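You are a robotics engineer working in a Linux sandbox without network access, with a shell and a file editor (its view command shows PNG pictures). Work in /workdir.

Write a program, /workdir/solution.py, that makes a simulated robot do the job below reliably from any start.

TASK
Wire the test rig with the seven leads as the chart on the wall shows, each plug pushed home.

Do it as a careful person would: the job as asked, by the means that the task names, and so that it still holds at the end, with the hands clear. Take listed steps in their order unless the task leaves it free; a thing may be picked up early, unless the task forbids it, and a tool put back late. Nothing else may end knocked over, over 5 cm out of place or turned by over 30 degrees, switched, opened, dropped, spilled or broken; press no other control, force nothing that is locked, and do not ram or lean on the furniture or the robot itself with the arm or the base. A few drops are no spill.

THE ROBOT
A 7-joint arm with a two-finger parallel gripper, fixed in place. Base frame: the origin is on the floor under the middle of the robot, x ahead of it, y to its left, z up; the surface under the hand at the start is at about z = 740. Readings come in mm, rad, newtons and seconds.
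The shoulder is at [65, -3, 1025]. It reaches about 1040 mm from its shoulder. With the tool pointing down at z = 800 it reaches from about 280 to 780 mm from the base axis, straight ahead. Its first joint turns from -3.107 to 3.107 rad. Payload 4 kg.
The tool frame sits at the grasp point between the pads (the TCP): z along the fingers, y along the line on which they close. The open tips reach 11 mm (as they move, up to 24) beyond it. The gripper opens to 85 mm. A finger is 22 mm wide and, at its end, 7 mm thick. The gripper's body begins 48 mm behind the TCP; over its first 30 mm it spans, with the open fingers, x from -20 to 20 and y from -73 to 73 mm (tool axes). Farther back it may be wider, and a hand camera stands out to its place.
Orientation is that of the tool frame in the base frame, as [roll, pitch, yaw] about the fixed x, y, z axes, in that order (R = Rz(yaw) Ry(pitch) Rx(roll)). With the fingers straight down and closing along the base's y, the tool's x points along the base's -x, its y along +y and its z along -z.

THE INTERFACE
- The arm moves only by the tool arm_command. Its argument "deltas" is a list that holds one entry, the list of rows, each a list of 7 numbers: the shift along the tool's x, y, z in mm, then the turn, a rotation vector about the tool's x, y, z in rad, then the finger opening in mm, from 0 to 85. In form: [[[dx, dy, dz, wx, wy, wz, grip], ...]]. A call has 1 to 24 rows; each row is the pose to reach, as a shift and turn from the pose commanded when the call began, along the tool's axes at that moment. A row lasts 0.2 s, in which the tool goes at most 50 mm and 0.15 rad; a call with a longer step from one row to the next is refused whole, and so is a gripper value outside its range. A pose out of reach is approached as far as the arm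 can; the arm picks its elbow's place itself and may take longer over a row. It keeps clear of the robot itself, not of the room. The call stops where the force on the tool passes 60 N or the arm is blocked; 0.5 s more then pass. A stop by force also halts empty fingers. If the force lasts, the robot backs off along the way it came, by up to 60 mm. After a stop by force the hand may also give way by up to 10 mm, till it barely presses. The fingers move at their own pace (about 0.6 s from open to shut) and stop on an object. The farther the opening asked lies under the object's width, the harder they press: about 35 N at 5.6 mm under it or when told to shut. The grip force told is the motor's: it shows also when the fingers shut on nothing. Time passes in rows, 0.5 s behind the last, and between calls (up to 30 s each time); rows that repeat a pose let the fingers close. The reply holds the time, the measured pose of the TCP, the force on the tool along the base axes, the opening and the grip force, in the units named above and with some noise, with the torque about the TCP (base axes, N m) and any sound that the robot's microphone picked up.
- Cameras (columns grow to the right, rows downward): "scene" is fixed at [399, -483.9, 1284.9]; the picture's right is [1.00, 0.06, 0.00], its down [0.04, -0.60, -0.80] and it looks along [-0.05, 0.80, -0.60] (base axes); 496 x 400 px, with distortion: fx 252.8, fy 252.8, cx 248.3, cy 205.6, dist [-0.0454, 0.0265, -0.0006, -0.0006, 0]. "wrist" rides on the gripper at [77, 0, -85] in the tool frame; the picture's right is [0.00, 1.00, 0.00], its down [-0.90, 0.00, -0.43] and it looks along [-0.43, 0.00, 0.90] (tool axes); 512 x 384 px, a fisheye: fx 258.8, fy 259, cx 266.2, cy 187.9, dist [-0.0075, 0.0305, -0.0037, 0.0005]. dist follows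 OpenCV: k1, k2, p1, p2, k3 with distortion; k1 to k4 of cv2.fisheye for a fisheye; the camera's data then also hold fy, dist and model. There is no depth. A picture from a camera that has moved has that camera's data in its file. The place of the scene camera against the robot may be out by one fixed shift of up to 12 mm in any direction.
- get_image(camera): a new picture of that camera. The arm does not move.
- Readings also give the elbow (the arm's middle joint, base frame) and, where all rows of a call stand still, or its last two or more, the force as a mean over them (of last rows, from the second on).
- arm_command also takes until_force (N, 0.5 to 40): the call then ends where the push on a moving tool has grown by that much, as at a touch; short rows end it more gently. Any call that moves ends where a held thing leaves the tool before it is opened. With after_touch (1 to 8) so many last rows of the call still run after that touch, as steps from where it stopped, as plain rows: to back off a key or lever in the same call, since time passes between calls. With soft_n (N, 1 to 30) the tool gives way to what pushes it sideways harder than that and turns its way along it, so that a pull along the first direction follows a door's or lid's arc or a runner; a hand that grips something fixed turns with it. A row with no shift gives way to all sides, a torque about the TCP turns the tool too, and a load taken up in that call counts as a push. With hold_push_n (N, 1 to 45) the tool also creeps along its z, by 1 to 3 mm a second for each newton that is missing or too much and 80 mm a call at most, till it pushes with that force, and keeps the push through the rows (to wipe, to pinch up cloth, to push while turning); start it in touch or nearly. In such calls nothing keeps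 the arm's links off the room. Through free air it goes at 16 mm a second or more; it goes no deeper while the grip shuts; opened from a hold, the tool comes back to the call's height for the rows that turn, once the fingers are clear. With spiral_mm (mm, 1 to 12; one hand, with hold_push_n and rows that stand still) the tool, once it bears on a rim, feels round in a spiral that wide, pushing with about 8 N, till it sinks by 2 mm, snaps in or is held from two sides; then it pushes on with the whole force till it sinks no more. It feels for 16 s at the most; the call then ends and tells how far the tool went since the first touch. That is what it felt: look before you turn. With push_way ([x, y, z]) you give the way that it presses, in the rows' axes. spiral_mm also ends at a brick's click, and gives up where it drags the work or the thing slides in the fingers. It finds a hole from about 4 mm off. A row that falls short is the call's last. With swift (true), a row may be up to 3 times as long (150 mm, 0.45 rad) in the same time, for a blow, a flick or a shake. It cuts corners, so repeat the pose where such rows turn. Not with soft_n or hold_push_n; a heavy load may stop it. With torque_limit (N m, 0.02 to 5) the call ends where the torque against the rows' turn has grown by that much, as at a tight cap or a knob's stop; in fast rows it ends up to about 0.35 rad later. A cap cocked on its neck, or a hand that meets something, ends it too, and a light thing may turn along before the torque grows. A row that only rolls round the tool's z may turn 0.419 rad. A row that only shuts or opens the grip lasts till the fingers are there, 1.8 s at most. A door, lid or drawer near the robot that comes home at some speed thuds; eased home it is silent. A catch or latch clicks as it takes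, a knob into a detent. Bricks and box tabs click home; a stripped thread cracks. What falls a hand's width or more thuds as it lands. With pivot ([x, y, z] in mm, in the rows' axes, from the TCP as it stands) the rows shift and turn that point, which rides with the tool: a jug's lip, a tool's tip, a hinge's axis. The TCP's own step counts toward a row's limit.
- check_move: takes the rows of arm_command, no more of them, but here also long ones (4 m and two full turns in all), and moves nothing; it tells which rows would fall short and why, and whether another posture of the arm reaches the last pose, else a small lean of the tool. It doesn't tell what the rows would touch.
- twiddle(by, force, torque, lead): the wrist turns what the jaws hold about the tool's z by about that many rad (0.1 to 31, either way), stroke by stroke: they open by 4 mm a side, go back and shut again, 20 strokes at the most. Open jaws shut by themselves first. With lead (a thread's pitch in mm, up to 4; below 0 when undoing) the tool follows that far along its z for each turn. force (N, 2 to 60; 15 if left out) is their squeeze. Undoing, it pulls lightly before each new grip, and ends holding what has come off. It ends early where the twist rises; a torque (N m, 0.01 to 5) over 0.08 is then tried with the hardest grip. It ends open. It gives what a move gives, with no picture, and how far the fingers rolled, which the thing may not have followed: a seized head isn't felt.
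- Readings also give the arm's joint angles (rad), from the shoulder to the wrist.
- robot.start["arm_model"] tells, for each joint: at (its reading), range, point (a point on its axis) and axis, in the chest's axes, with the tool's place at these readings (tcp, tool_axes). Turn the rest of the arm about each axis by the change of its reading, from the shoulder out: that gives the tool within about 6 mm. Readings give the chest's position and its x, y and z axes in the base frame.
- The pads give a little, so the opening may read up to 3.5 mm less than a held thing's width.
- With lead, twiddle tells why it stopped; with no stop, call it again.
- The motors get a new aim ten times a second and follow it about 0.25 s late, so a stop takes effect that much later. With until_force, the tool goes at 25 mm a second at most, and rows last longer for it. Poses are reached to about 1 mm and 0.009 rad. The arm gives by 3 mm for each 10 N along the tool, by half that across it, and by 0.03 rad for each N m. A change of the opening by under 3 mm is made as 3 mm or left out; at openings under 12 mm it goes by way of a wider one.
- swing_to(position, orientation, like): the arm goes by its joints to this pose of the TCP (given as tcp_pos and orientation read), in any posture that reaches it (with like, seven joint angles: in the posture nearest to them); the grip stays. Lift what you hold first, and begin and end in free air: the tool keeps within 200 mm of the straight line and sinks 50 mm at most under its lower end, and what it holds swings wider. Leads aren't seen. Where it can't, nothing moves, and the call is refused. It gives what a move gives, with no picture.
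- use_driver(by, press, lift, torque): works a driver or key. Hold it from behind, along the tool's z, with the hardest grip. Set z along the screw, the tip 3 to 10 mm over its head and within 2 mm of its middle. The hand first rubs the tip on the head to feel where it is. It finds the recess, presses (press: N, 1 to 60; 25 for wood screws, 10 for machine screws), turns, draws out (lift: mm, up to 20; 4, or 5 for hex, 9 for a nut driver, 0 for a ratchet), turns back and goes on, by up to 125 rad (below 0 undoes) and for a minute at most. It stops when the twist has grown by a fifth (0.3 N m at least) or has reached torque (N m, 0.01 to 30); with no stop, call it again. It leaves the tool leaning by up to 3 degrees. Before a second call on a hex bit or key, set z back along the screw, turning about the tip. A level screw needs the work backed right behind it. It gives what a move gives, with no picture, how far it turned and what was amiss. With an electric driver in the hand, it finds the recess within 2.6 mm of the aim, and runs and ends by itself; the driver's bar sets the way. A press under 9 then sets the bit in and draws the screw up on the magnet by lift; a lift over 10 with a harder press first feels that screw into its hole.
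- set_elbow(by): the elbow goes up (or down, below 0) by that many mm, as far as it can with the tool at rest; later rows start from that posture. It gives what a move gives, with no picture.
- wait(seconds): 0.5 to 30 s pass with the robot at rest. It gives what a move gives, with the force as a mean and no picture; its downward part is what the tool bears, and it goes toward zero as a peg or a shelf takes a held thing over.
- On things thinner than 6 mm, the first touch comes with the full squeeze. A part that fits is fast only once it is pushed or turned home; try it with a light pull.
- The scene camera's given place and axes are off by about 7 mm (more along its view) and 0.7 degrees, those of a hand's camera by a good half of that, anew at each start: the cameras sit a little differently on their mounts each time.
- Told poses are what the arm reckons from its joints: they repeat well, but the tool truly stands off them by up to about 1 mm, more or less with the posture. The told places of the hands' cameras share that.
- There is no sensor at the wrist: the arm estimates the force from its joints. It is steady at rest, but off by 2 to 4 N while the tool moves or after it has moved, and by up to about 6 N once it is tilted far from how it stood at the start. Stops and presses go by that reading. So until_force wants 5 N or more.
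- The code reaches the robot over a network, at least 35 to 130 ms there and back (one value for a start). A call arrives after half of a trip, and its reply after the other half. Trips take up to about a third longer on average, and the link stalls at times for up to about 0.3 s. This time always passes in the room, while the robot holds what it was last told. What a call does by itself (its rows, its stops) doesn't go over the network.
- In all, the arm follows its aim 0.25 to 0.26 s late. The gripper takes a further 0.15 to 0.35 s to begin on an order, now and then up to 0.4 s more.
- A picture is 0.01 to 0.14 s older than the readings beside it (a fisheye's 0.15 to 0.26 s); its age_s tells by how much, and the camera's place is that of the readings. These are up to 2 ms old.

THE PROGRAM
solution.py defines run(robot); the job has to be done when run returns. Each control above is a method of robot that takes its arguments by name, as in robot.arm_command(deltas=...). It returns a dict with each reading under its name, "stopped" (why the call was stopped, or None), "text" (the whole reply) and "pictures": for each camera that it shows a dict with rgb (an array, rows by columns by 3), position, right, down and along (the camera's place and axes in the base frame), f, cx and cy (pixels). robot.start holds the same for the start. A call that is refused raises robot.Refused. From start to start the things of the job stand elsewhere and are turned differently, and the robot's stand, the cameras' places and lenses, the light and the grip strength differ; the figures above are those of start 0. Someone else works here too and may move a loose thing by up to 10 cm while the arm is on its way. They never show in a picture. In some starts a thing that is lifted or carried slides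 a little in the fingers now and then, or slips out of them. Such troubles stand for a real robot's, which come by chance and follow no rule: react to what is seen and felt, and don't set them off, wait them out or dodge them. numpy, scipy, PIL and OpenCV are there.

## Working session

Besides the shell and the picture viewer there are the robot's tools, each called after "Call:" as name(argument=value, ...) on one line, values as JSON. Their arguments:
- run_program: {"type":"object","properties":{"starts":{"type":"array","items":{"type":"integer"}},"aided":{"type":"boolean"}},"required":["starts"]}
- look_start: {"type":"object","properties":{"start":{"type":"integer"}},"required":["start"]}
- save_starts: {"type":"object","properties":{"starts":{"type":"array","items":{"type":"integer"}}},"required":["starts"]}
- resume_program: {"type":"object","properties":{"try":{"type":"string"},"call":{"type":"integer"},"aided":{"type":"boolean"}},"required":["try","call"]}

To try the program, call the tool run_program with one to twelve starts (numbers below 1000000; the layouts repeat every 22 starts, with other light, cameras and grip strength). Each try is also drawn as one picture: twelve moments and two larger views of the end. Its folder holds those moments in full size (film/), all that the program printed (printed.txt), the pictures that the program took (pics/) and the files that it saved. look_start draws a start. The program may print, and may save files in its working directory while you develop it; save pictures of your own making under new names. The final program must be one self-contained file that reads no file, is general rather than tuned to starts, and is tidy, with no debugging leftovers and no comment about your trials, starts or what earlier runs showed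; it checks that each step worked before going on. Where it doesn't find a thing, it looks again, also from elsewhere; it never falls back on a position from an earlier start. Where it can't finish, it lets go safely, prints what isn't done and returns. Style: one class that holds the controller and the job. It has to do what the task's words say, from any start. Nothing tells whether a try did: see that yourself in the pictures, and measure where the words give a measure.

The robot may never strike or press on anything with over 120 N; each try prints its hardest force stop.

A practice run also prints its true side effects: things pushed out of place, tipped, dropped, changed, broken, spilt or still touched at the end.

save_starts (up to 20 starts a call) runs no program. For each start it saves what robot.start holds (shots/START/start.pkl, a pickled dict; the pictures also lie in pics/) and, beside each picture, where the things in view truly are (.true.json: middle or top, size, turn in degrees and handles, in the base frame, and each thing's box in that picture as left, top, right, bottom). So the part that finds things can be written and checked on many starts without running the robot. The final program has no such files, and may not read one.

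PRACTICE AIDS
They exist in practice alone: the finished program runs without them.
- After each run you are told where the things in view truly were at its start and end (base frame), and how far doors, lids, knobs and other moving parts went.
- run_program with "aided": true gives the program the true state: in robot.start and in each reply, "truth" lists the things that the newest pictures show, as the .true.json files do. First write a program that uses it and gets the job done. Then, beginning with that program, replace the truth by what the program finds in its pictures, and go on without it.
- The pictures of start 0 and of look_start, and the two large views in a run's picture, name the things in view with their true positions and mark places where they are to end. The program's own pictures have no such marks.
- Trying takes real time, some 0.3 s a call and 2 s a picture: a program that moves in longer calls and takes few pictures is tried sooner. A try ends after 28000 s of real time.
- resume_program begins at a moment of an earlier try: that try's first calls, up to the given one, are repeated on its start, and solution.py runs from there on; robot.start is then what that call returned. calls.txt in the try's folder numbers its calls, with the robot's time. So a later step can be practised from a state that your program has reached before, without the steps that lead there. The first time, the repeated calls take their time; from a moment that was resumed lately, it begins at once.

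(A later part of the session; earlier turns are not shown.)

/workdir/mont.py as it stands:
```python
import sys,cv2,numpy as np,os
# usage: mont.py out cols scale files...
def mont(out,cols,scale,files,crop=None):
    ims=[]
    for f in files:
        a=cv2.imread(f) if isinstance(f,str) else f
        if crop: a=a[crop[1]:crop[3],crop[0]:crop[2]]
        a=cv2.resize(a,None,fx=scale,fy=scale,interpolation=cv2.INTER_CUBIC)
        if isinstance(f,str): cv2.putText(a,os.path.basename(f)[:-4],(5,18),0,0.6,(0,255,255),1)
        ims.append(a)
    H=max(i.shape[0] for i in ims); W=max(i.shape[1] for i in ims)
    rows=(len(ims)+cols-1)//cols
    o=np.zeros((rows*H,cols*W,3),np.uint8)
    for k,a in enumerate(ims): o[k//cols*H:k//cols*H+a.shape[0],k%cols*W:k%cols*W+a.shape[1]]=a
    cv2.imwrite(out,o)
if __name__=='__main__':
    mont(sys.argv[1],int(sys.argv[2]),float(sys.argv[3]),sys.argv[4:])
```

Call:
run_program(starts=[2])

```text
start 2: the program ran to its end; ended at 64 s after 53 calls; force stops 0; side effects: none; picture: runs/005_start2/film.png
truly, at the start (base frame, mm): red power lead middle [366.0, 278.0, 743.0]; red power plug middle [478.0, 308.0, 746.0], turned -87.0 degrees; red power plug middle [480.0, 260.0, 746.0], turned -87.0 degrees; yellow network lead middle [307.0, 181.0, 743.0]; yellow network plug middle [423.0, 164.0, 747.0], turned -110.0 degrees; yellow network plug middle [406.0, 119.0, 747.0], turned -110.0 degrees; red power lead middle [424.0, -2.0, 743.0]; red power plug middle [513.0, 74.0, 746.0], turned -61.0 degrees; red power plug middle [534.0, 30.0, 746.0], turned -62.0 degrees; blue usb lead middle [359.0, -50.0, 744.0]; blue usb plug middle [474.0, -53.0, 746.0], turned -106.0 degrees; blue usb plug middle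 [463.0, -99.0, 746.0], turned -99.0 degrees; black video lead middle [390.0, -131.0, 743.0]; black video plug middle [502.0, -156.0, 746.0], turned -115.0 degrees; black video plug middle [483.0, -200.0, 746.0], turned -115.0 degrees; green audio lead middle [310.0, -261.0, 742.0]
truly, at the end (base frame, mm): red power lead middle [366.0, 278.0, 743.0]; red power plug middle [478.0, 308.0, 746.0], turned -87.0 degrees; red power plug middle [480.0, 260.0, 746.0], turned -87.0 degrees; yellow network lead middle [307.0, 181.0, 743.0]; yellow network plug middle [423.0, 164.0, 747.0], turned -110.0 degrees; yellow network plug middle [406.0, 119.0, 747.0], turned -110.0 degrees; red power lead middle [424.0, -2.0, 743.0]; red power plug middle [513.0, 74.0, 746.0], turned -61.0 degrees; red power plug middle [534.0, 30.0, 746.0], turned -62.0 degrees; blue usb lead middle [359.0, -50.0, 744.0]; blue usb plug middle [474.0, -53.0, 746.0], turned -106.0 degrees; blue usb plug middle [463.0, -99.0, 746.0], turned -99.0 degrees; black video lead middle [390.0, -131.0, 743.0]; black video plug middle [502.0, -156.0, 746.0], turned -115.0 degrees; black video plug middle [483.0, -200.0, 746.0], turned -115.0 degrees; green audio lead middle [310.0, -261.0, 742.0]
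6, 0.002] F [-3.2, 1.5, 1.7] T [-0.08, -0.21, -0.1] w 85.3 0.1 q [0.922, 0.976, 0.742, 2.484, 0.033, -0.997, -0.742] None ['mean force: [-3.06, 0.79, 1.31]']
go t 44.3 [555.1, 0.6, 818.3] [3.138, -0.958, 0.002] F [-2.8, 0.8, 2.1] T [0.04, 0.05, -0.05] w 85.3 0.0 q [0.009, 0.853, 0.012, 2.529, 0.003, -1.201, -0.009] None ['mean force: [-2.78, 0.98, 2.07]']
go t 46.0 [555.0, -100.3, 817.8] [3.138, -0.958, 0.002] F [-2.7, 1.3, 1.7] T [-0.01, -0.06, -0.12] w 85.3 0.1 q [-0.316, 0.84, 0.106, 2.47, 0.398, -1.14, -0.01] None ['mean force: [-2.68, 0.69, 1.89]']
go t 47.7 [543.9, -200.3, 813.8] [-3.141, -1.131, -0.002] F [-4.0, 0.6, 3.0] T [0.0, 0.19, 0.02] w 85.3 0.0 q [-0.642, 1.004, 0.176, 2.367, 0.738, -1.395, 0.042] None ['mean force: [-3.94, 0.22, 2.84]']
go t 49.6 [540.4, -218.8, 814.5] [-3.138, -1.136, -0.438] F [-4.6, 0.5, 3.2] T [0.2, 0.08, 0.23] w 85.3 0.0 q [-0.396, 1.042, 0.038, 2.478, -0.003, -1.515, -0.038] None ['mean force: [-4.67, 0.34, 3.09]']
go t 51.7 [544.2, -300.2, 814.4] [3.135, -1.138, 0.007] F [-3.7, 0.5, 2.4] T [0.07, 0.04, -0.04] w 85.3 0.0 q [-0.997, 0.984, -0.024, 2.119, 0.995, -1.1, -0.021] None ['mean force: [-3.26, 0.14, 1.94]']
go t 53.6 [540.5, -281.5, 813.6] [3.142, -1.134, 0.438] F [-3.1, -0.3, 2.0] T [-0.14, -0.06, -0.18] w 85.3 0.1 q [-1.051, 1.026, 0.01, 1.791, 1.642, -1.143, -0.356] None ['mean force: [-3.01, -0.24, 2.11]']
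go t 55.6 [523.8, -399.8, 814.3] [-3.14, -1.129, -0.002] F [-4.2, 0.7, 1.7] T [-0.06, -0.15, -0.04] w 85.3 0.0 q [-1.136, 1.007, 0.007, 1.861, 1.278, -1.038, -0.291] None ['mean force: [-4.09, 0.3, 2.11]']
go t 57.5 [475.8, -400.2, 885.1] [3.138, -0.702, 0.004] F [-2.3, 0.3, 1.2] T [-0.02, -0.2, -0.04] w 85.3 0.1 q [-0.866, 0.653, 0.316, 1.806, 1.845, -0.836, -1.052] None ['mean force: [-2.5, 0.37, 1.2]']
go t 59.6 [475.4, -199.8, 885.1] [3.14, -0.7, 0.002] F [-2.4, 0.2, 2.1] T [0.04, -0.23, 0.1] w 85.3 0.1 q [-0.611, 0.412, 0.178, 2.323, 1.319, -0.546, -0.677] None ['mean force: [-2.18, 0.39, 1.8]']
go t 62.5 [553.5, -100.3, 997.9] [-3.133, -1.222, -0.008] F [-3.4, -0.2, 2.4] T [0.05, -0.06, -0.01] w 85.3 0.1 q [-0.812, 0.449, -0.447, 2.529, 0.374, -0.963, 0.106] None ['mean force: [-3.7, -0.12, 2.58]']
go t 63.9 [554.9, -100.1, 1000.8] [3.14, -1.246, 0.0] F [-3.7, 0.2, 2.2] T [0.09, 0.04, -0.03] w 85.3 0.1 q [-1.023, 0.548, -0.747, 2.531, 0.239, -0.96, 0.326] None ['out of reach, approached as far as the arm can: row 1 (row 1: joint 4 at its end (1 is at the shoulder); short by 12.0 mm and 0.105 rad)']
```

```bash
cd /workdir; P=runs/005_start2/pics; python3 mont.py v/a.png 4 1 $(ls $P/*wrist.png | sed -n '2,3p;6,7p;9,27p'); cut -c1-260 runs/005_start2/printed.txt | grep -n "reach"
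```

```text
27:go t 63.9 [554.9, -100.1, 1000.8] [3.14, -1.246, 0.0] F [-3.7, 0.2, 2.2] T [0.09, 0.04, -0.03] w 85.3 0.1 q [-1.023, 0.548, -0.747, 2.531, 0.239, -0.96, 0.326] None ['out of reach, approached as far as the arm can: row 1 (row 1: joint 4 at its end (1 is at the
```

View /workdir/v/a.png

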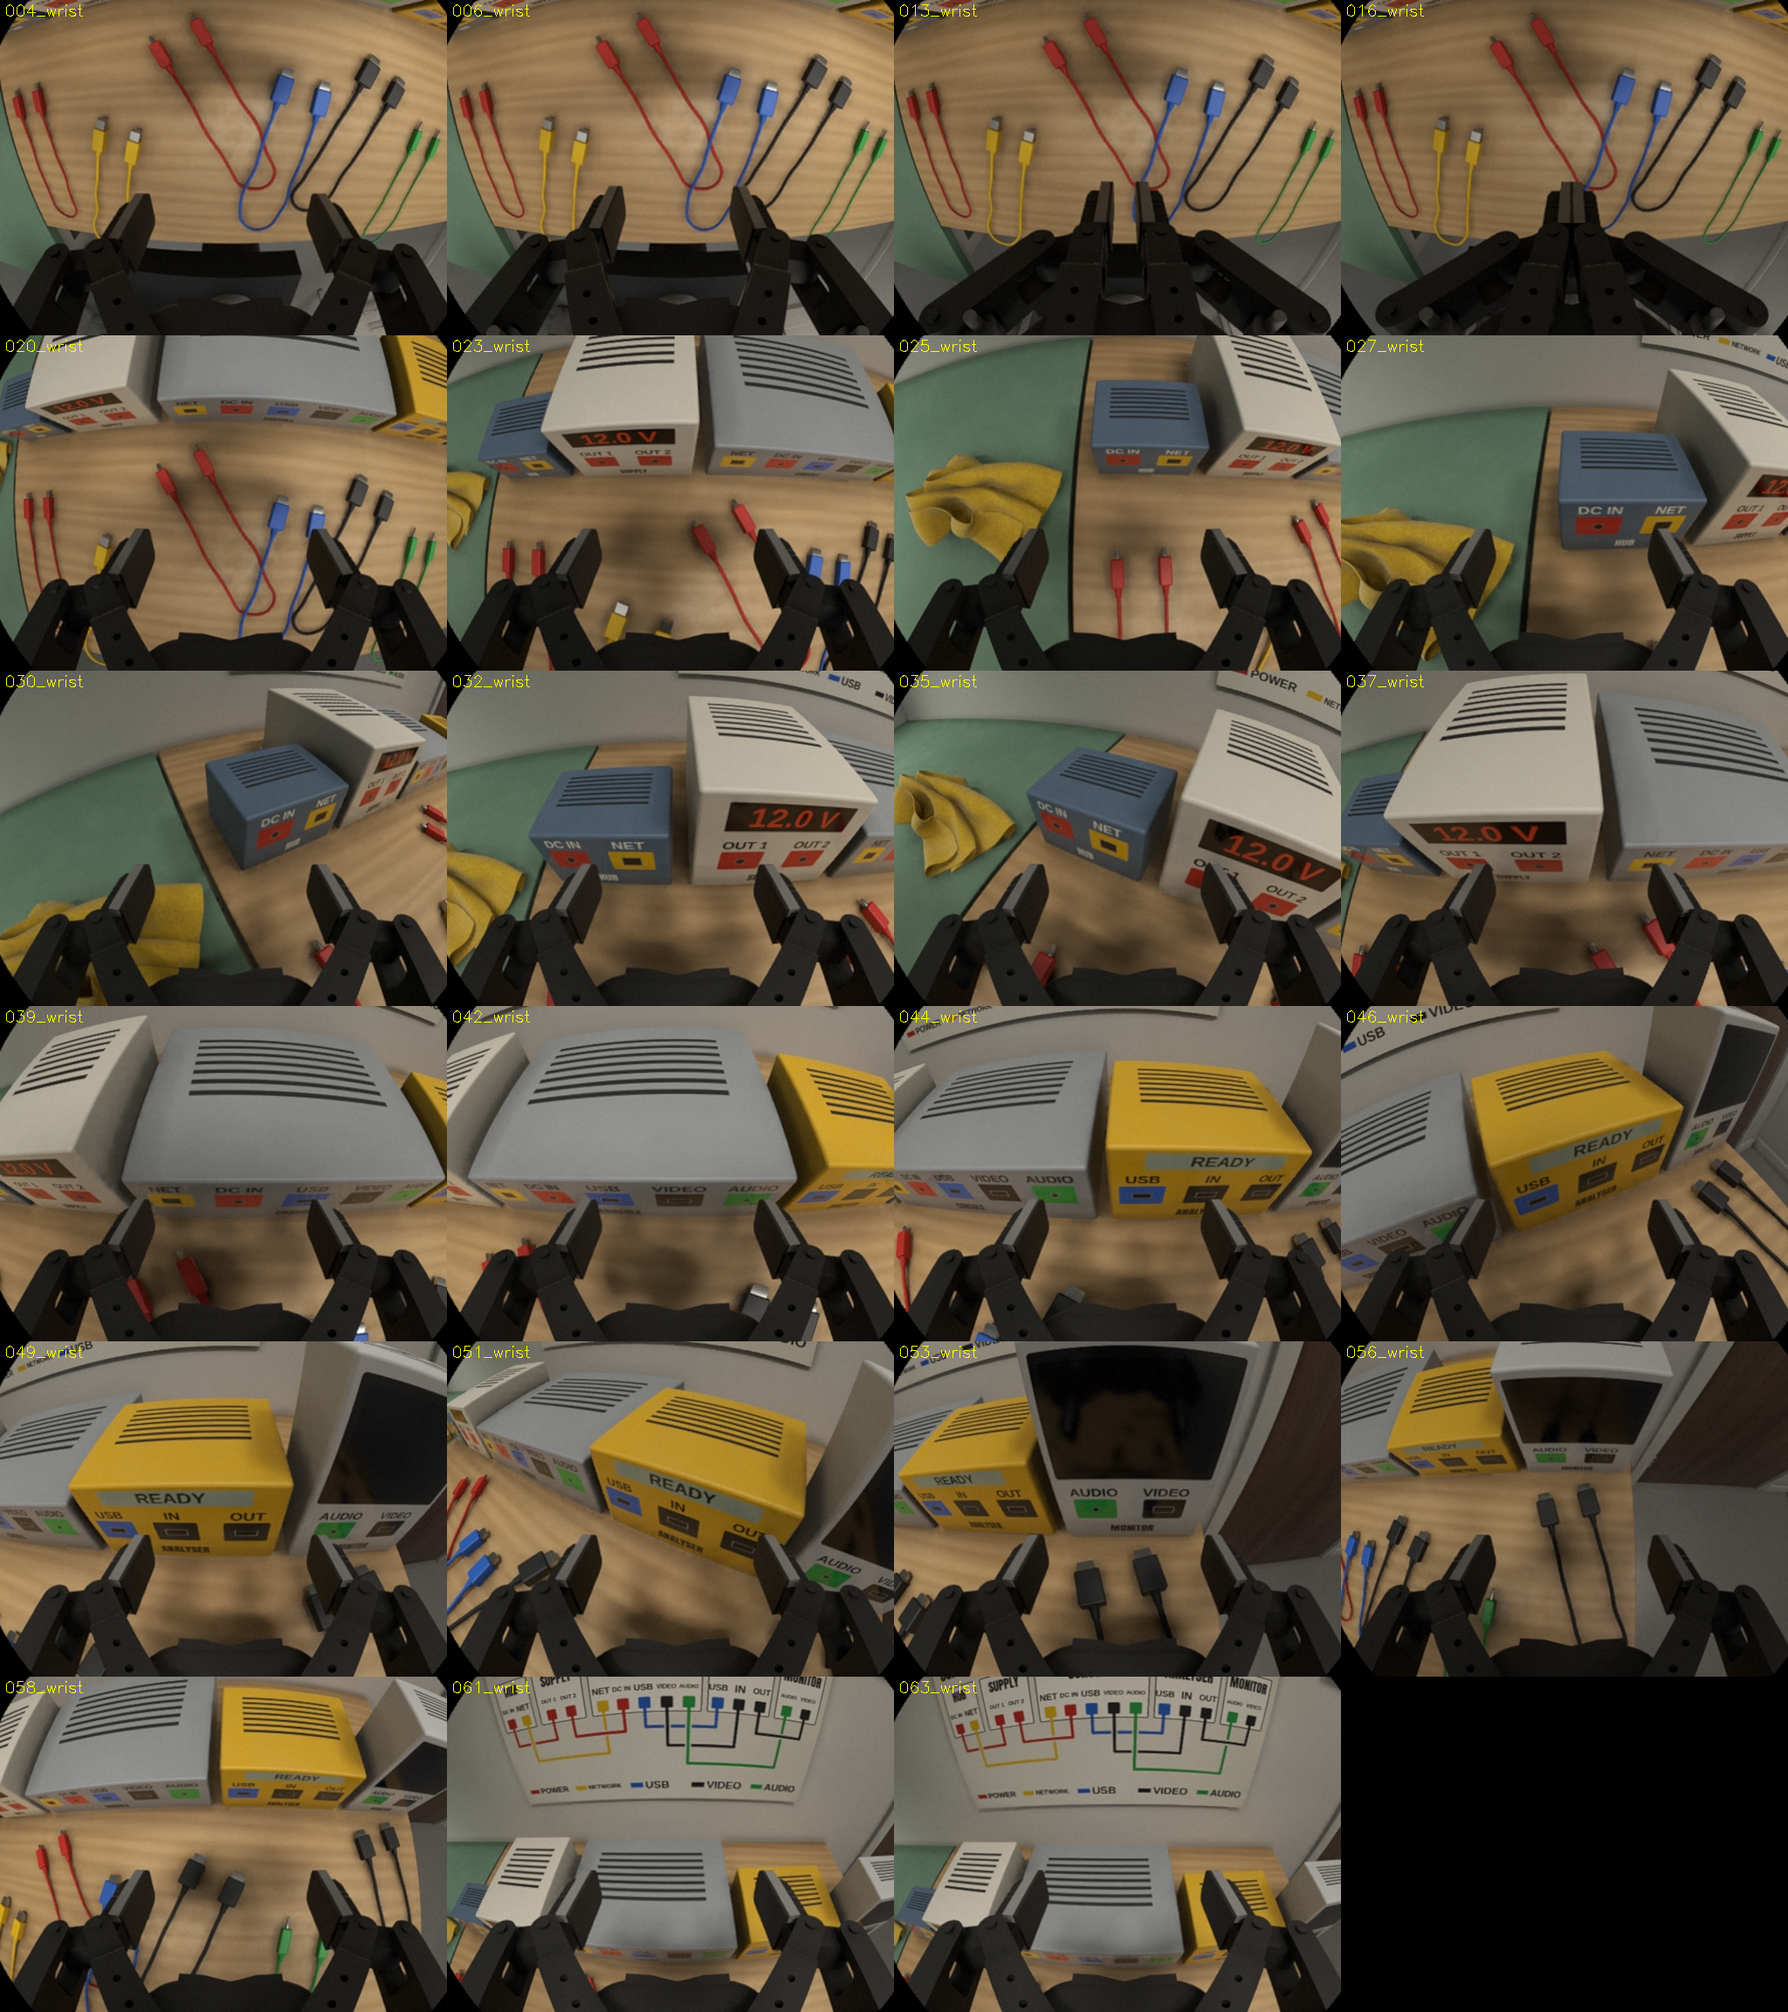

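```bash
cd /workdir; cat > geo.py <<'EOF'
import numpy as np, cv2, pickle, json, glob
from scipy.spatial.transform import Rotation as Rot
class View:
    def __init__(s,p,cal=None):
        s.rgb=p['rgb']; s.c0=np.array(p['position'],float)
        R=np.column_stack([p['right'],p['down'],p['along']]).astype(float)
        u,_,vt=np.linalg.svd(R); s.R0=u@vt
        s.fx,s.fy,s.cx,s.cy=p['f'],p['fy'],p['cx'],p['cy']; s.k=np.array(p['dist'],float); s.fish=p['model']=='fisheye'
        s.set(np.zeros(6) if cal is None else cal); s.p=p
    def set(s,cal):
        s.c=s.c0+s.R0@cal[:3]; s.R=s.R0@Rot.from_rotvec(cal[3:6]).as_matrix()
    def pc(s,q):
        x,y,z=q[...,0],q[...,1],q[...,2]
        if s.fish:
            r=np.hypot(x,y)+1e-9; t=np.arctan2(r,z); t2=t*t; k=s.k
            g=t*(1+t2*(k[0]+t2*(k[1]+t2*(k[2]+t2*k[3]))))/r
            return np.stack([s.cx+s.fx*x*g,s.cy+s.fy*y*g],-1)
        z=np.maximum(z,1e-3); x=x/z;y=y/z; r2=x*x+y*y; k1,k2,p1,p2,k3=s.k
        g=1+r2*(k1+r2*(k2+r2*k3))
        return np.stack([s.cx+s.fx*(x*g+2*p1*x*y+p2*(r2+2*x*x)),s.cy+s.fy*(y*g+p1*(r2+2*y*y)+2*p2*x*y)],-1)
    def proj(s,P): return s.pc((np.asarray(P,float)-s.c)@s.R)
    def rayc(s,uv):
        uv=np.asarray(uv,float); x=(uv[...,0]-s.cx)/s.fx; y=(uv[...,1]-s.cy)/s.fy; d=np.hypot(x,y)+1e-12; t=d.copy(); k=s.k
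        for _ in range(8):
            t2=t*t; t=d/(1+t2*(k[0]+t2*(k[1]+t2*(k[2]+t2*k[3]))))
        return np.stack([np.sin(t)*x/d,np.sin(t)*y/d,np.cos(t)],-1)
    def ray(s,uv): return s.rayc(uv)@s.R.T
    def sample(s,P,img=None):
        uv=s.proj(P).astype(np.float32)
        return cv2.remap(s.rgb if img is None else img,uv[...,0],uv[...,1],cv2.INTER_CUBIC)
def load(run,cam='wrist'):
    out=[]
    for f in sorted(glob.glob(f'{run}/pics/*_{cam}.png')):
        p=json.load(open(f[:-4]+'.json')); p['rgb']=cv2.imread(f)[...,::-1].copy(); p['name']=f; out.append(p)
    return out
EOF
cat > t1.py <<'EOF'
from geo import *
L=load('runs/005_start2')[8:]+load('runs/004_start2')[1:]
ims=[]
for p in L:
    v=View(p)
    y,z=np.meshgrid(np.arange(380,-480,-0.5),np.arange(800,735,-0.5))
    a=v.sample(np.stack([y*0+610,y,z],-1))[...,::-1].copy()
    cv2.putText(a,p['name'][5:8]+p['name'][-14:-10],(5,15),0,0.5,(0,255,255),1)
    ims.append(a)
cv2.imwrite('v/a.png',np.vstack([ims[i] for i in (0,1,2,3,5,7,8,10,12,14,19,20,21,24,25)]))
EOF
python3 t1.py
```

```text
(no output)
```

View /workdir/v/a.png

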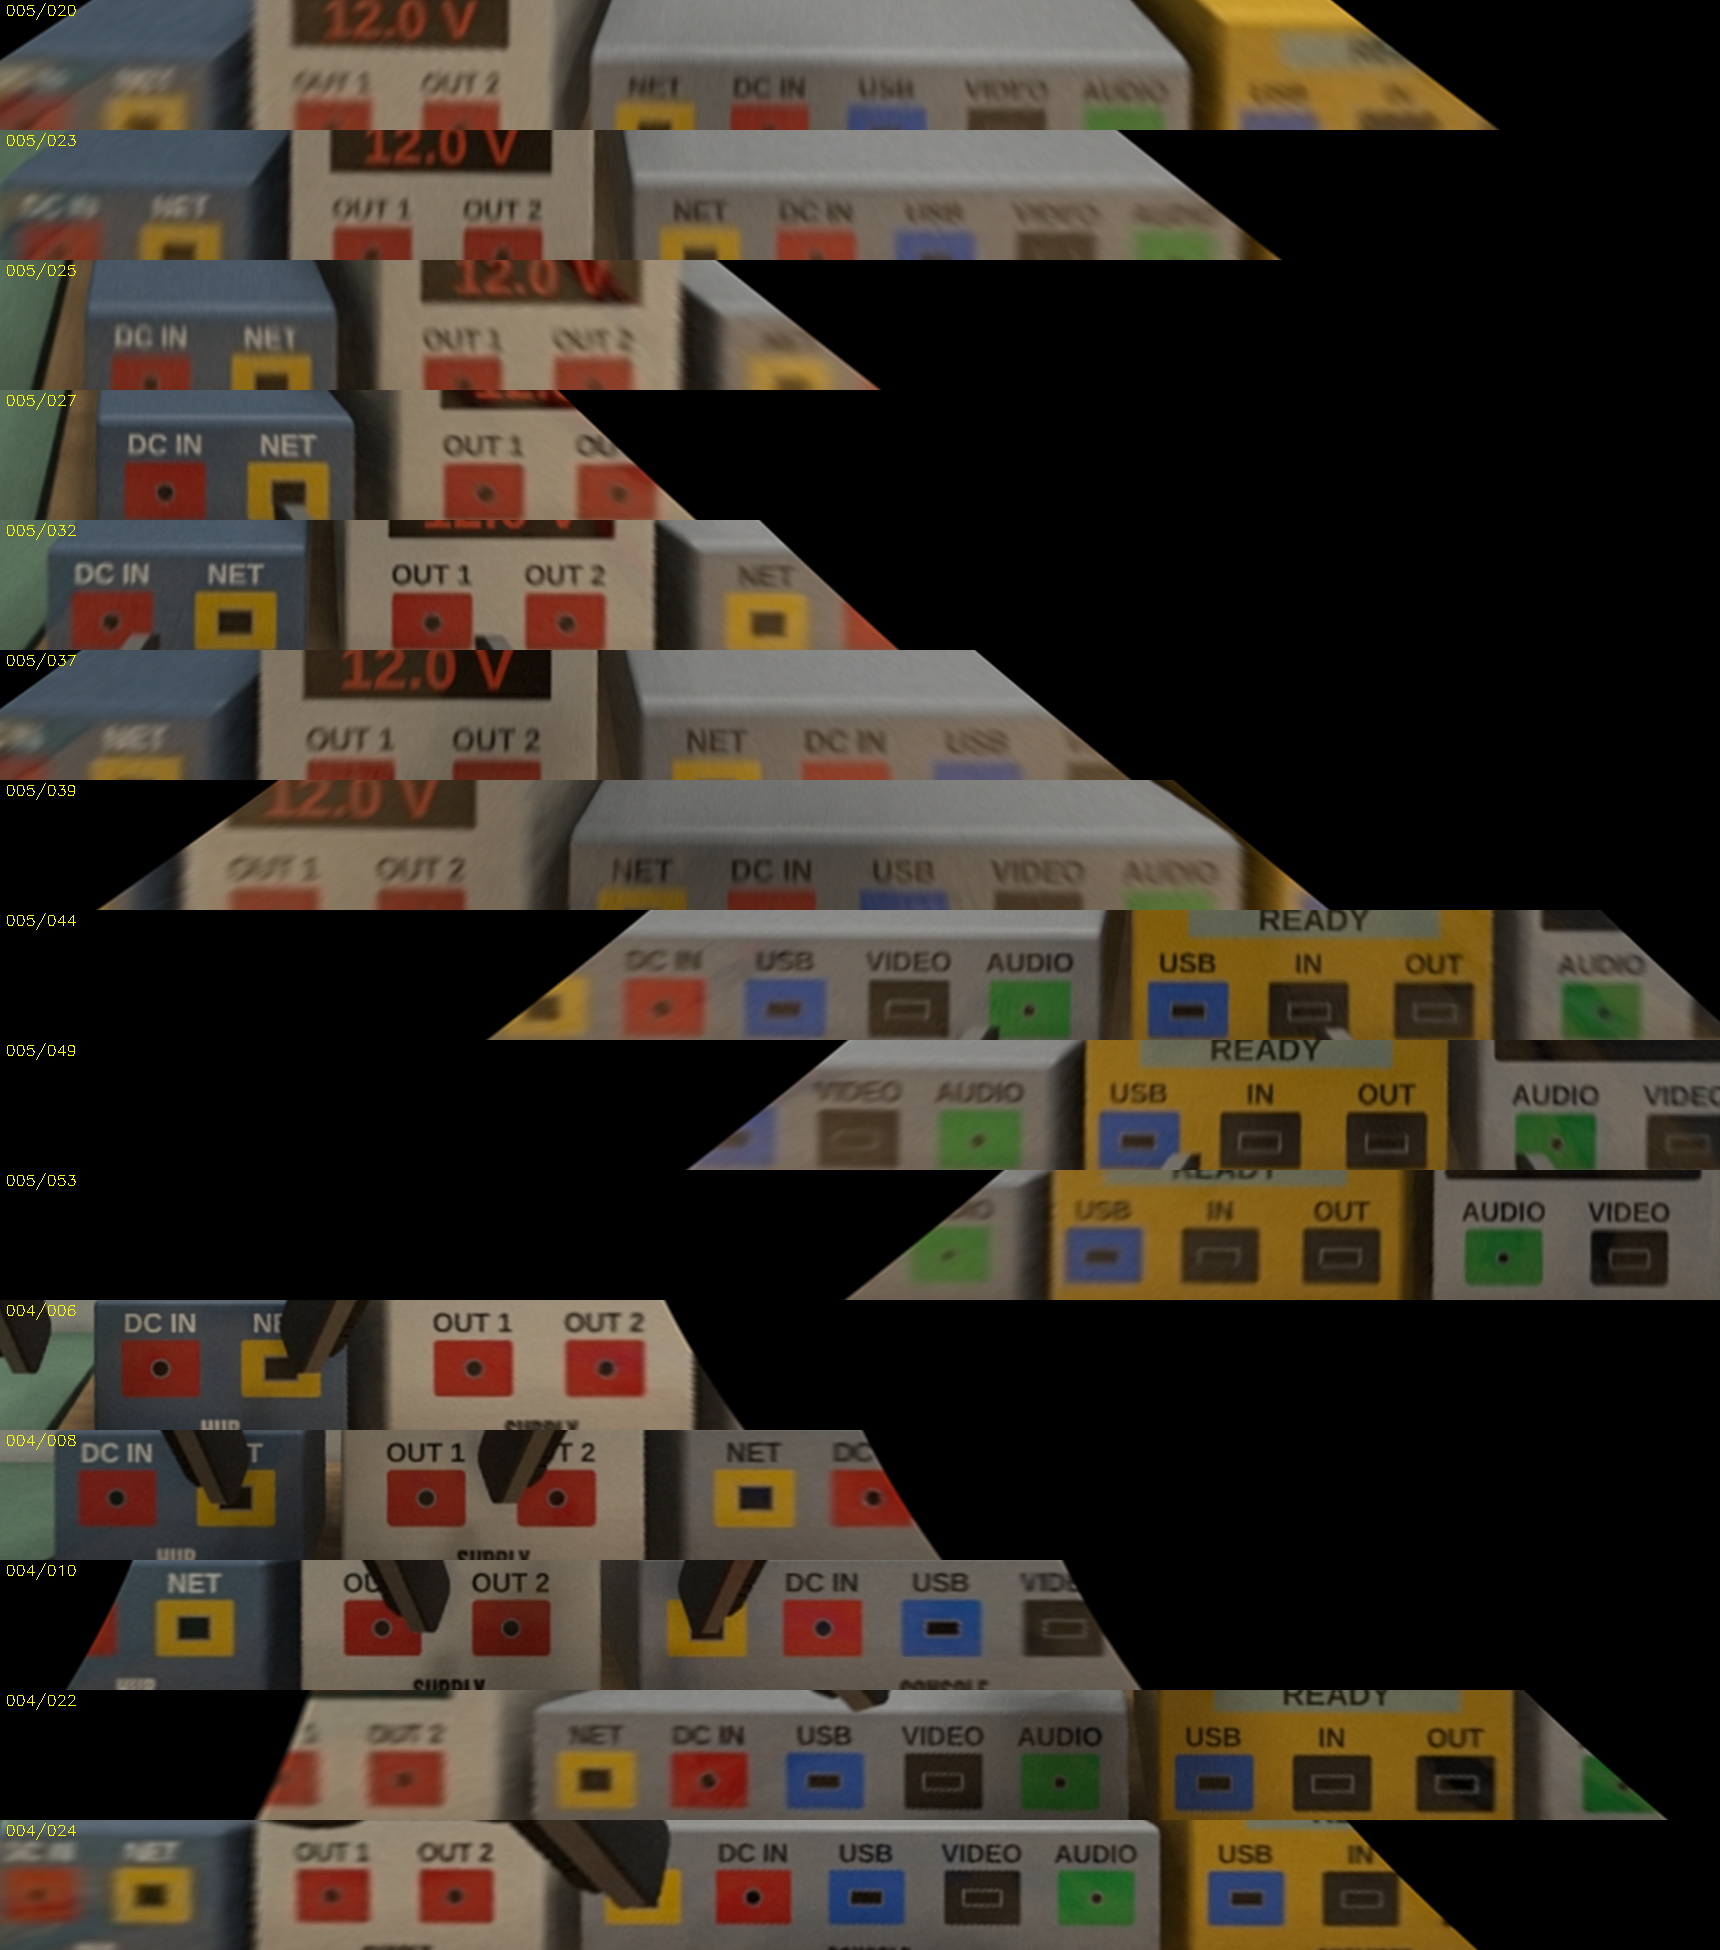

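```bash
cd /workdir; cat > t2.py <<'EOF'
from geo import *
from scipy.optimize import least_squares
from scipy import ndimage as ndi
L5=load('runs/005_start2'); L4=load('runs/004_start2')
L=L5[8:-2]+L4[1:]
V=[View(p) for p in L]
# finger mask
m=np.median([p['rgb'].max(2) for p in L],0)<70
m=cv2.dilate(m.astype(np.uint8),np.ones((9,9)))>0
cv2.imwrite('v/b.png',m*255)
ys=np.array([300,249,168,114,32,-18,-68,-118,-168,-238,-288,-338,-400,-452.])
ims=[]
for i in (0,1,3,5,10,12,14,19,20,21,24,25):
    y,z=np.meshgrid(np.arange(380,-480,-0.5),np.arange(800,735,-0.5))
    a=V[i].sample(np.stack([y*0+587,y,z],-1))[...,::-1].copy()
    for k in range(0,1720,100): cv2.putText(a,str(380-k//2),(k,125),0,0.4,(0,255,255),1); a[120:,k]=255
    ims.append(a)
cv2.imwrite('v/a.png',np.vstack(ims))
EOF
python3 t2.py
```

```text
[ WARN:0@0.558] global loadsave.cpp:1063 imwrite_ Unsupported depth image for selected encoder is fallbacked to CV_8U.
Traceback (most recent call last):
  File "/workdir/t2.py", line 15, in <module>
    a=V[i].sample(np.stack([y*0+587,y,z],-1))[...,::-1].copy()
      ~^^^
IndexError: list index out of range
```

View /workdir/v/a.png

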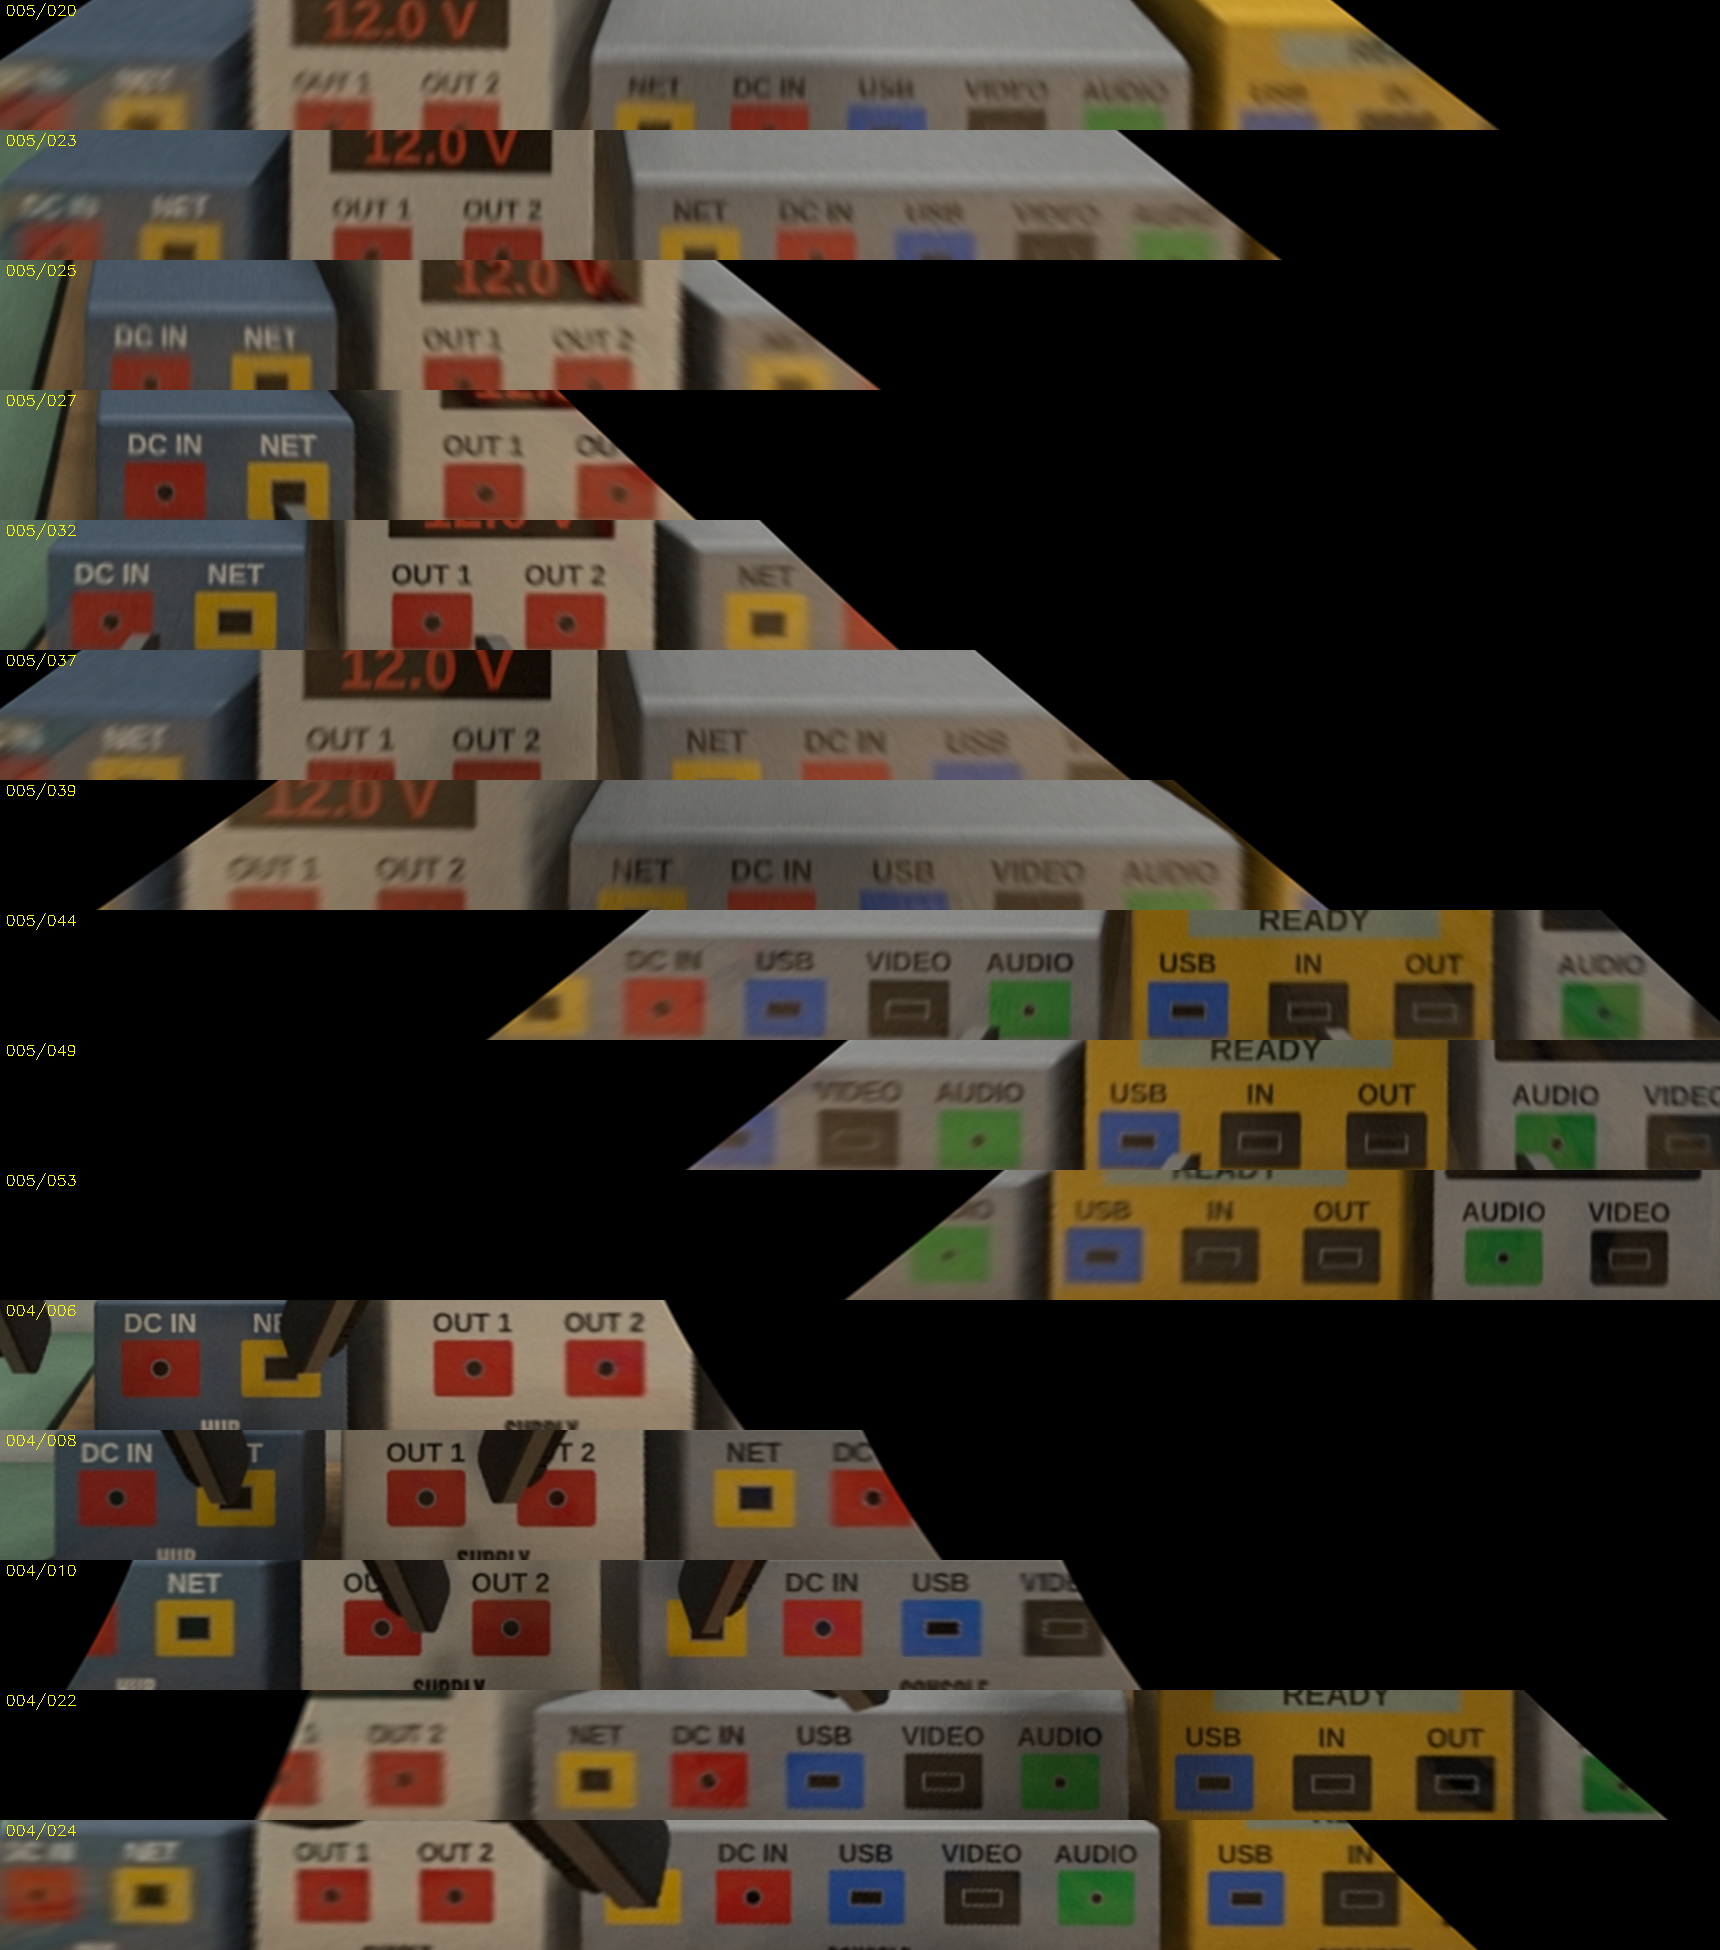

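```bash
cd /workdir; sed -i 's/(0,1,3,5,10,12,14,19,20,21,24,25)/(0,3,5,10,14,18,22)/' t2.py; python3 t2.py 2>&1 | tail -1
```

```text
[ WARN:0@0.521] global loadsave.cpp:1063 imwrite_ Unsupported depth image for selected encoder is fallbacked to CV_8U.
```

View /workdir/v/a.png

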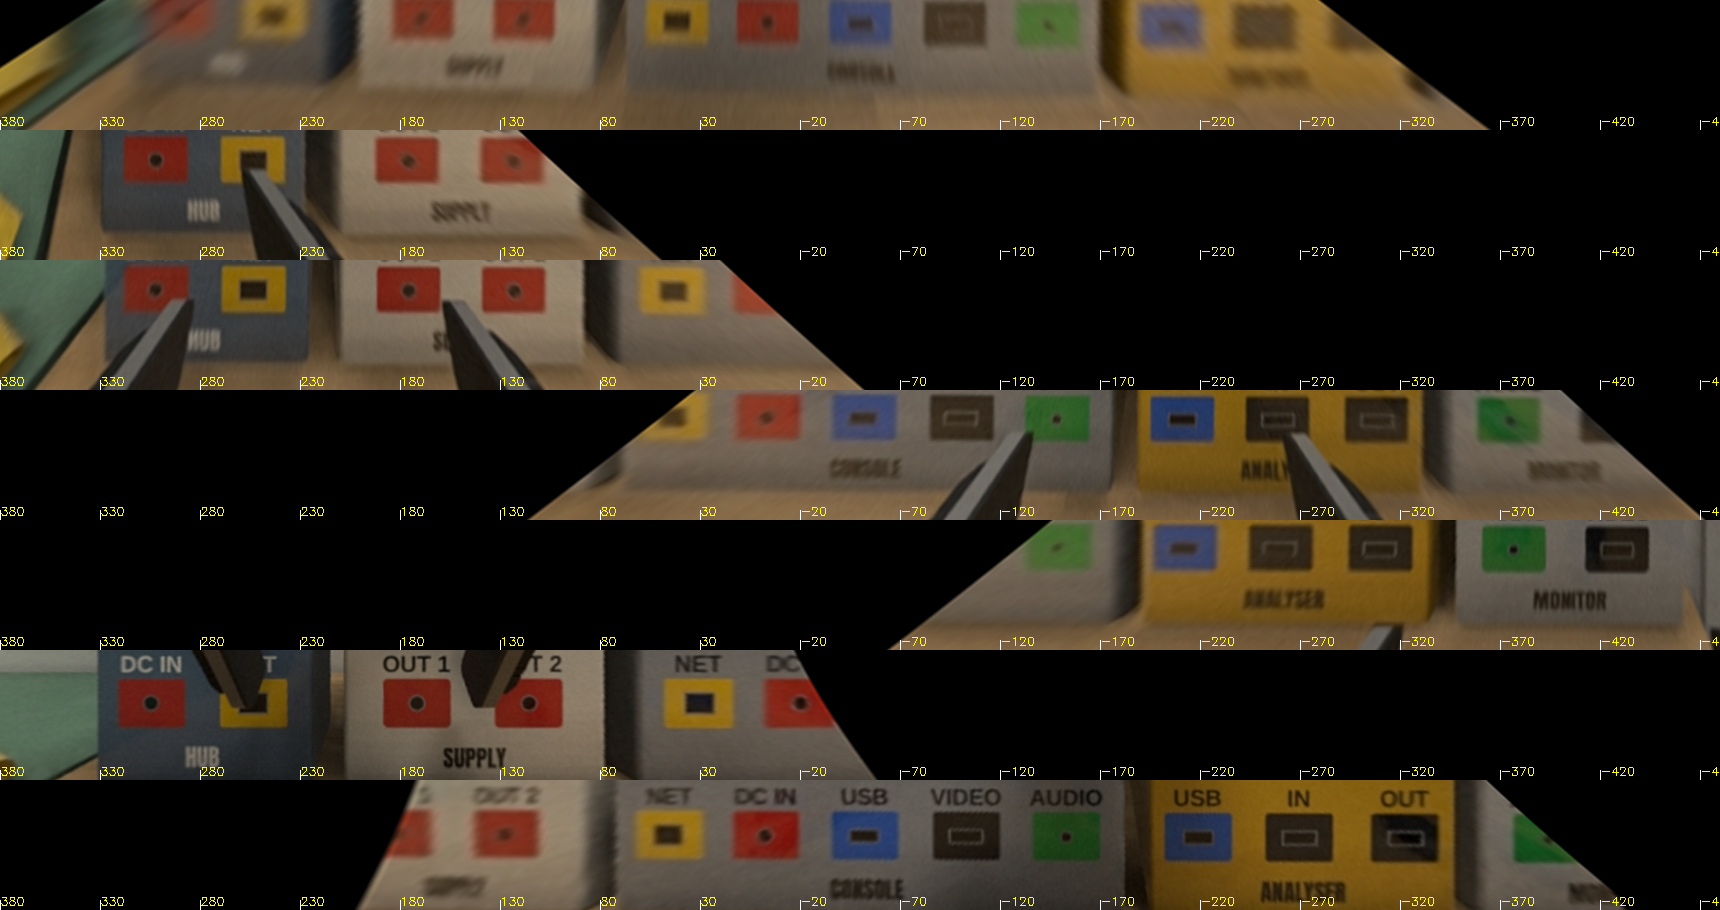

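```bash
cd /workdir; cat > t2.py <<'EOF'
from geo import *
from scipy.optimize import least_squares
from scipy import ndimage as ndi
L5=load('runs/005_start2'); L4=load('runs/004_start2')
L=L5[8:-2]+L4[1:]
V=[View(p) for p in L]
m=np.median([p['rgb'].max(2) for p in L],0)<70
m=cv2.dilate(m.astype(np.uint8),np.ones((7,7)))>0
ys=np.array([303,252,173,119,36,-14,-63,-112,-161,-225,-275,-324,-385,-440.])
S=np.stack([ys*0+595,ys,ys*0+771],1); W,H=34.,25.
cal=np.zeros(6)
def measure(v,c,rng):
    st=0.25
    u=np.arange(-W/2-rng-3,W/2+rng+3.01,st); w=np.arange(-H/2-rng-3,H/2+rng+3.01,st)
    uu,ww=np.meshgrid(u,w)
    P=c+np.stack([uu*0,uu,ww],-1)
    d=c-v.c
    if d[0]/np.linalg.norm(d)<0.42: return
    uv=v.proj(c+np.array([[0,a*(W/2+2),b*(H/2+2)] for a in(-1,0,1) for b in(-1,0,1)]))
    if (uv<4).any() or (uv>[507,379]).any() or m[uv[:,1].astype(int),uv[:,0].astype(int)].any(): return
    a=v.sample(P,v.rgb.astype(np.float32)); a=cv2.GaussianBlur(a,(0,0),2)
    gx=np.gradient(a,axis=1); gy=np.gradient(a,axis=0)
    gx=np.linalg.norm(ndi.uniform_filter1d(gx,int((H-6)/st),axis=0),axis=2); gy=np.linalg.norm(ndi.uniform_filter1d(gy,int((W-6)/st),axis=1),axis=2)
    o=np.arange(-rng,rng+.01,st); oi=np.round((o-u[0])/st).astype(int); oj=np.round((o-w[0])/st).astype(int)
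    hw,hh=int(round(W/2/st)),int(round(H/2/st))
    sc=np.sqrt(gx[np.ix_(oj,oi-hw)])+np.sqrt(gx[np.ix_(oj,oi+hw)])+np.sqrt(gy[np.ix_(oj-hh,oi)])+np.sqrt(gy[np.ix_(oj+hh,oi)])
    j,i=np.unravel_index(sc.argmax(),sc.shape); j=oj[j]; i=oi[i]
    def pk(g,k,ax):
        k=k-6+np.argmax(g[k-6:k+7]); 
        return ax[k]+st*np.clip(0.5*(g[k-1]-g[k+1])/(g[k-1]-2*g[k]+g[k+1]-1e-9),-1,1)
    e=[pk(gx[j],i-hw,u),pk(gx[j],i+hw,u),pk(gy[:,i],j-hh,w),pk(gy[:,i],j+hh,w)]
    pts=[c+[0,e[a],e[b]] for a in(0,1) for b in (2,3)]
    return v.proj(np.array(pts))
for it,rng in enumerate([7,5,3,2,2]):
    obs=[]
    for i,v in enumerate(V):
        v.set(cal)
        for k in range(14):
            uv=measure(v,S[k],rng)
            if uv is not None: obs.append((i,k,uv))
    def res(x):
        s=x[8:50].reshape(14,3); cs=np.array([[0,a*x[6]/2,b*x[7]/2] for a in(-1,1) for b in(-1,1)])
        dv=x[50:].reshape(-1,3)
        for v,d in zip(V,dv): v.set(x[:6]); v.c=v.c+d
        return np.concatenate([(V[i].proj(s[k]+cs)-uv).ravel() for i,k,uv in obs]+[x[50:]*(0.5 if it>2 else 5)])
    r=least_squares(res,np.r_[cal,W,H,S.ravel(),np.zeros(3*len(V))],loss='soft_l1',f_scale=0.4,x_scale='jac',max_nfev=30)
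    cal=r.x[:6]; W,H=r.x[6:8]; S=r.x[8:50].reshape(14,3)
    print(len(obs),np.median(abs(r.fun)),cal[:3].round(2),np.degrees(cal[3:]).round(2),W,H)
print(S.round(2)); print(np.diff(S[:,1]).round(2)); print(r.x[50:].reshape(-1,3).round(2))
pickle.dump((cal,S),open('cal2.pkl','wb'))
ims=[]
for i in (0,3,5,10,14,18,22):
    y,z=np.meshgrid(np.arange(380,-480,-0.5),np.arange(900 if i in (5,10,14) else 810,735,-0.5))
    V[i].set(cal)
    a=V[i].sample(np.stack([y*0+S[:,0].mean(),y,z],-1))[...,::-1].copy()
    for k in range(0,1720,100): cv2.putText(a,str(380-k//2),(k,a.shape[0]-5),0,0.4,(0,255,255),1); a[-10:,k]=255
    for k in range(10,a.shape[0],40): a[-k,::8]=255
    ims.append(a)
cv2.imwrite('v/a.png',np.vstack(ims))
EOF
time python3 t2.py
```

```text
74 0.7114427238608414 [-0.14  0.83 -6.18] [-0.61  0.09 -0.23] 34.67778820926693 24.96781302189398
71 0.6758991151699831 [ 1.1  -0.04 -5.01] [-0.69 -0.28 -0.3 ] 34.7938426472142 25.00330209202371
69 0.5203376005354983 [-0.22  1.07 -3.98] [-0.44 -0.01 -0.14] 35.13088988854226 25.002685887548704
69 0.36434369429376545 [-0.59  1.31 -3.62] [-0.41  0.08 -0.1 ] 34.89958733657084 24.95777499009881
68 0.38207900721185695 [-0.36  0.82 -1.88] [-0.56 -0.1  -0.04] 34.63899127641291 24.86521762322831
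[[ 591.61  298.19  773.64]
 [ 589.74  259.08  776.16]
 [ 595.06  168.66  773.53]
 [ 588.9   123.99  775.63]
 [ 592.37   41.26  774.45]
 [ 597.83  -20.43  772.54]
 [ 592.88  -59.14  774.47]
 [ 590.12 -109.85  774.71]
 [ 590.36 -156.3   776.91]
 [ 592.29 -229.54  773.41]
 [ 593.71 -274.13  771.19]
 [ 594.17 -319.97  770.32]
 [ 587.85 -375.58  779.34]
 [ 588.01 -436.94  779.07]]
[-39.11 -90.42 -44.67 -82.73 -61.68 -38.71 -50.72 -46.45 -73.24 -44.59
 -45.84 -55.61 -61.35]
[[ 0.   -0.    0.  ]
 [-0.    0.   -0.  ]
 [ 0.   -0.    0.  ]
 [ 2.09 -3.12 -3.27]
 [-0.24  0.49 -1.24]
 [-0.27  2.52  0.3 ]
 [-1.94  0.16  5.18]
 [ 0.    0.   -0.  ]
 [-0.    0.   -0.  ]
 [-0.    0.   -0.  ]
 [ 0.11 -0.09  0.9 ]
 [-0.18 -0.34 -0.3 ]
 [ 0.06  0.65  1.05]
 [ 4.31  1.35 -4.46]
 [-0.59 -0.25 -0.8 ]
 [-1.16 -0.3   1.95]
 [ 0.36 -1.49  2.32]
 [-0.61 -0.99 -0.36]
 [ 5.12 -1.61 -1.85]
 [ 0.99  2.48 -0.4 ]
 [-1.24  1.55  0.07]
 [-1.12  0.18  0.57]
 [ 1.37 -0.62  0.81]
 [-0.39 -1.55  0.34]
 [ 0.79  2.73 -1.61]]
real	0m18.156s
user	0m28.464s
sys	0m0.152s
```

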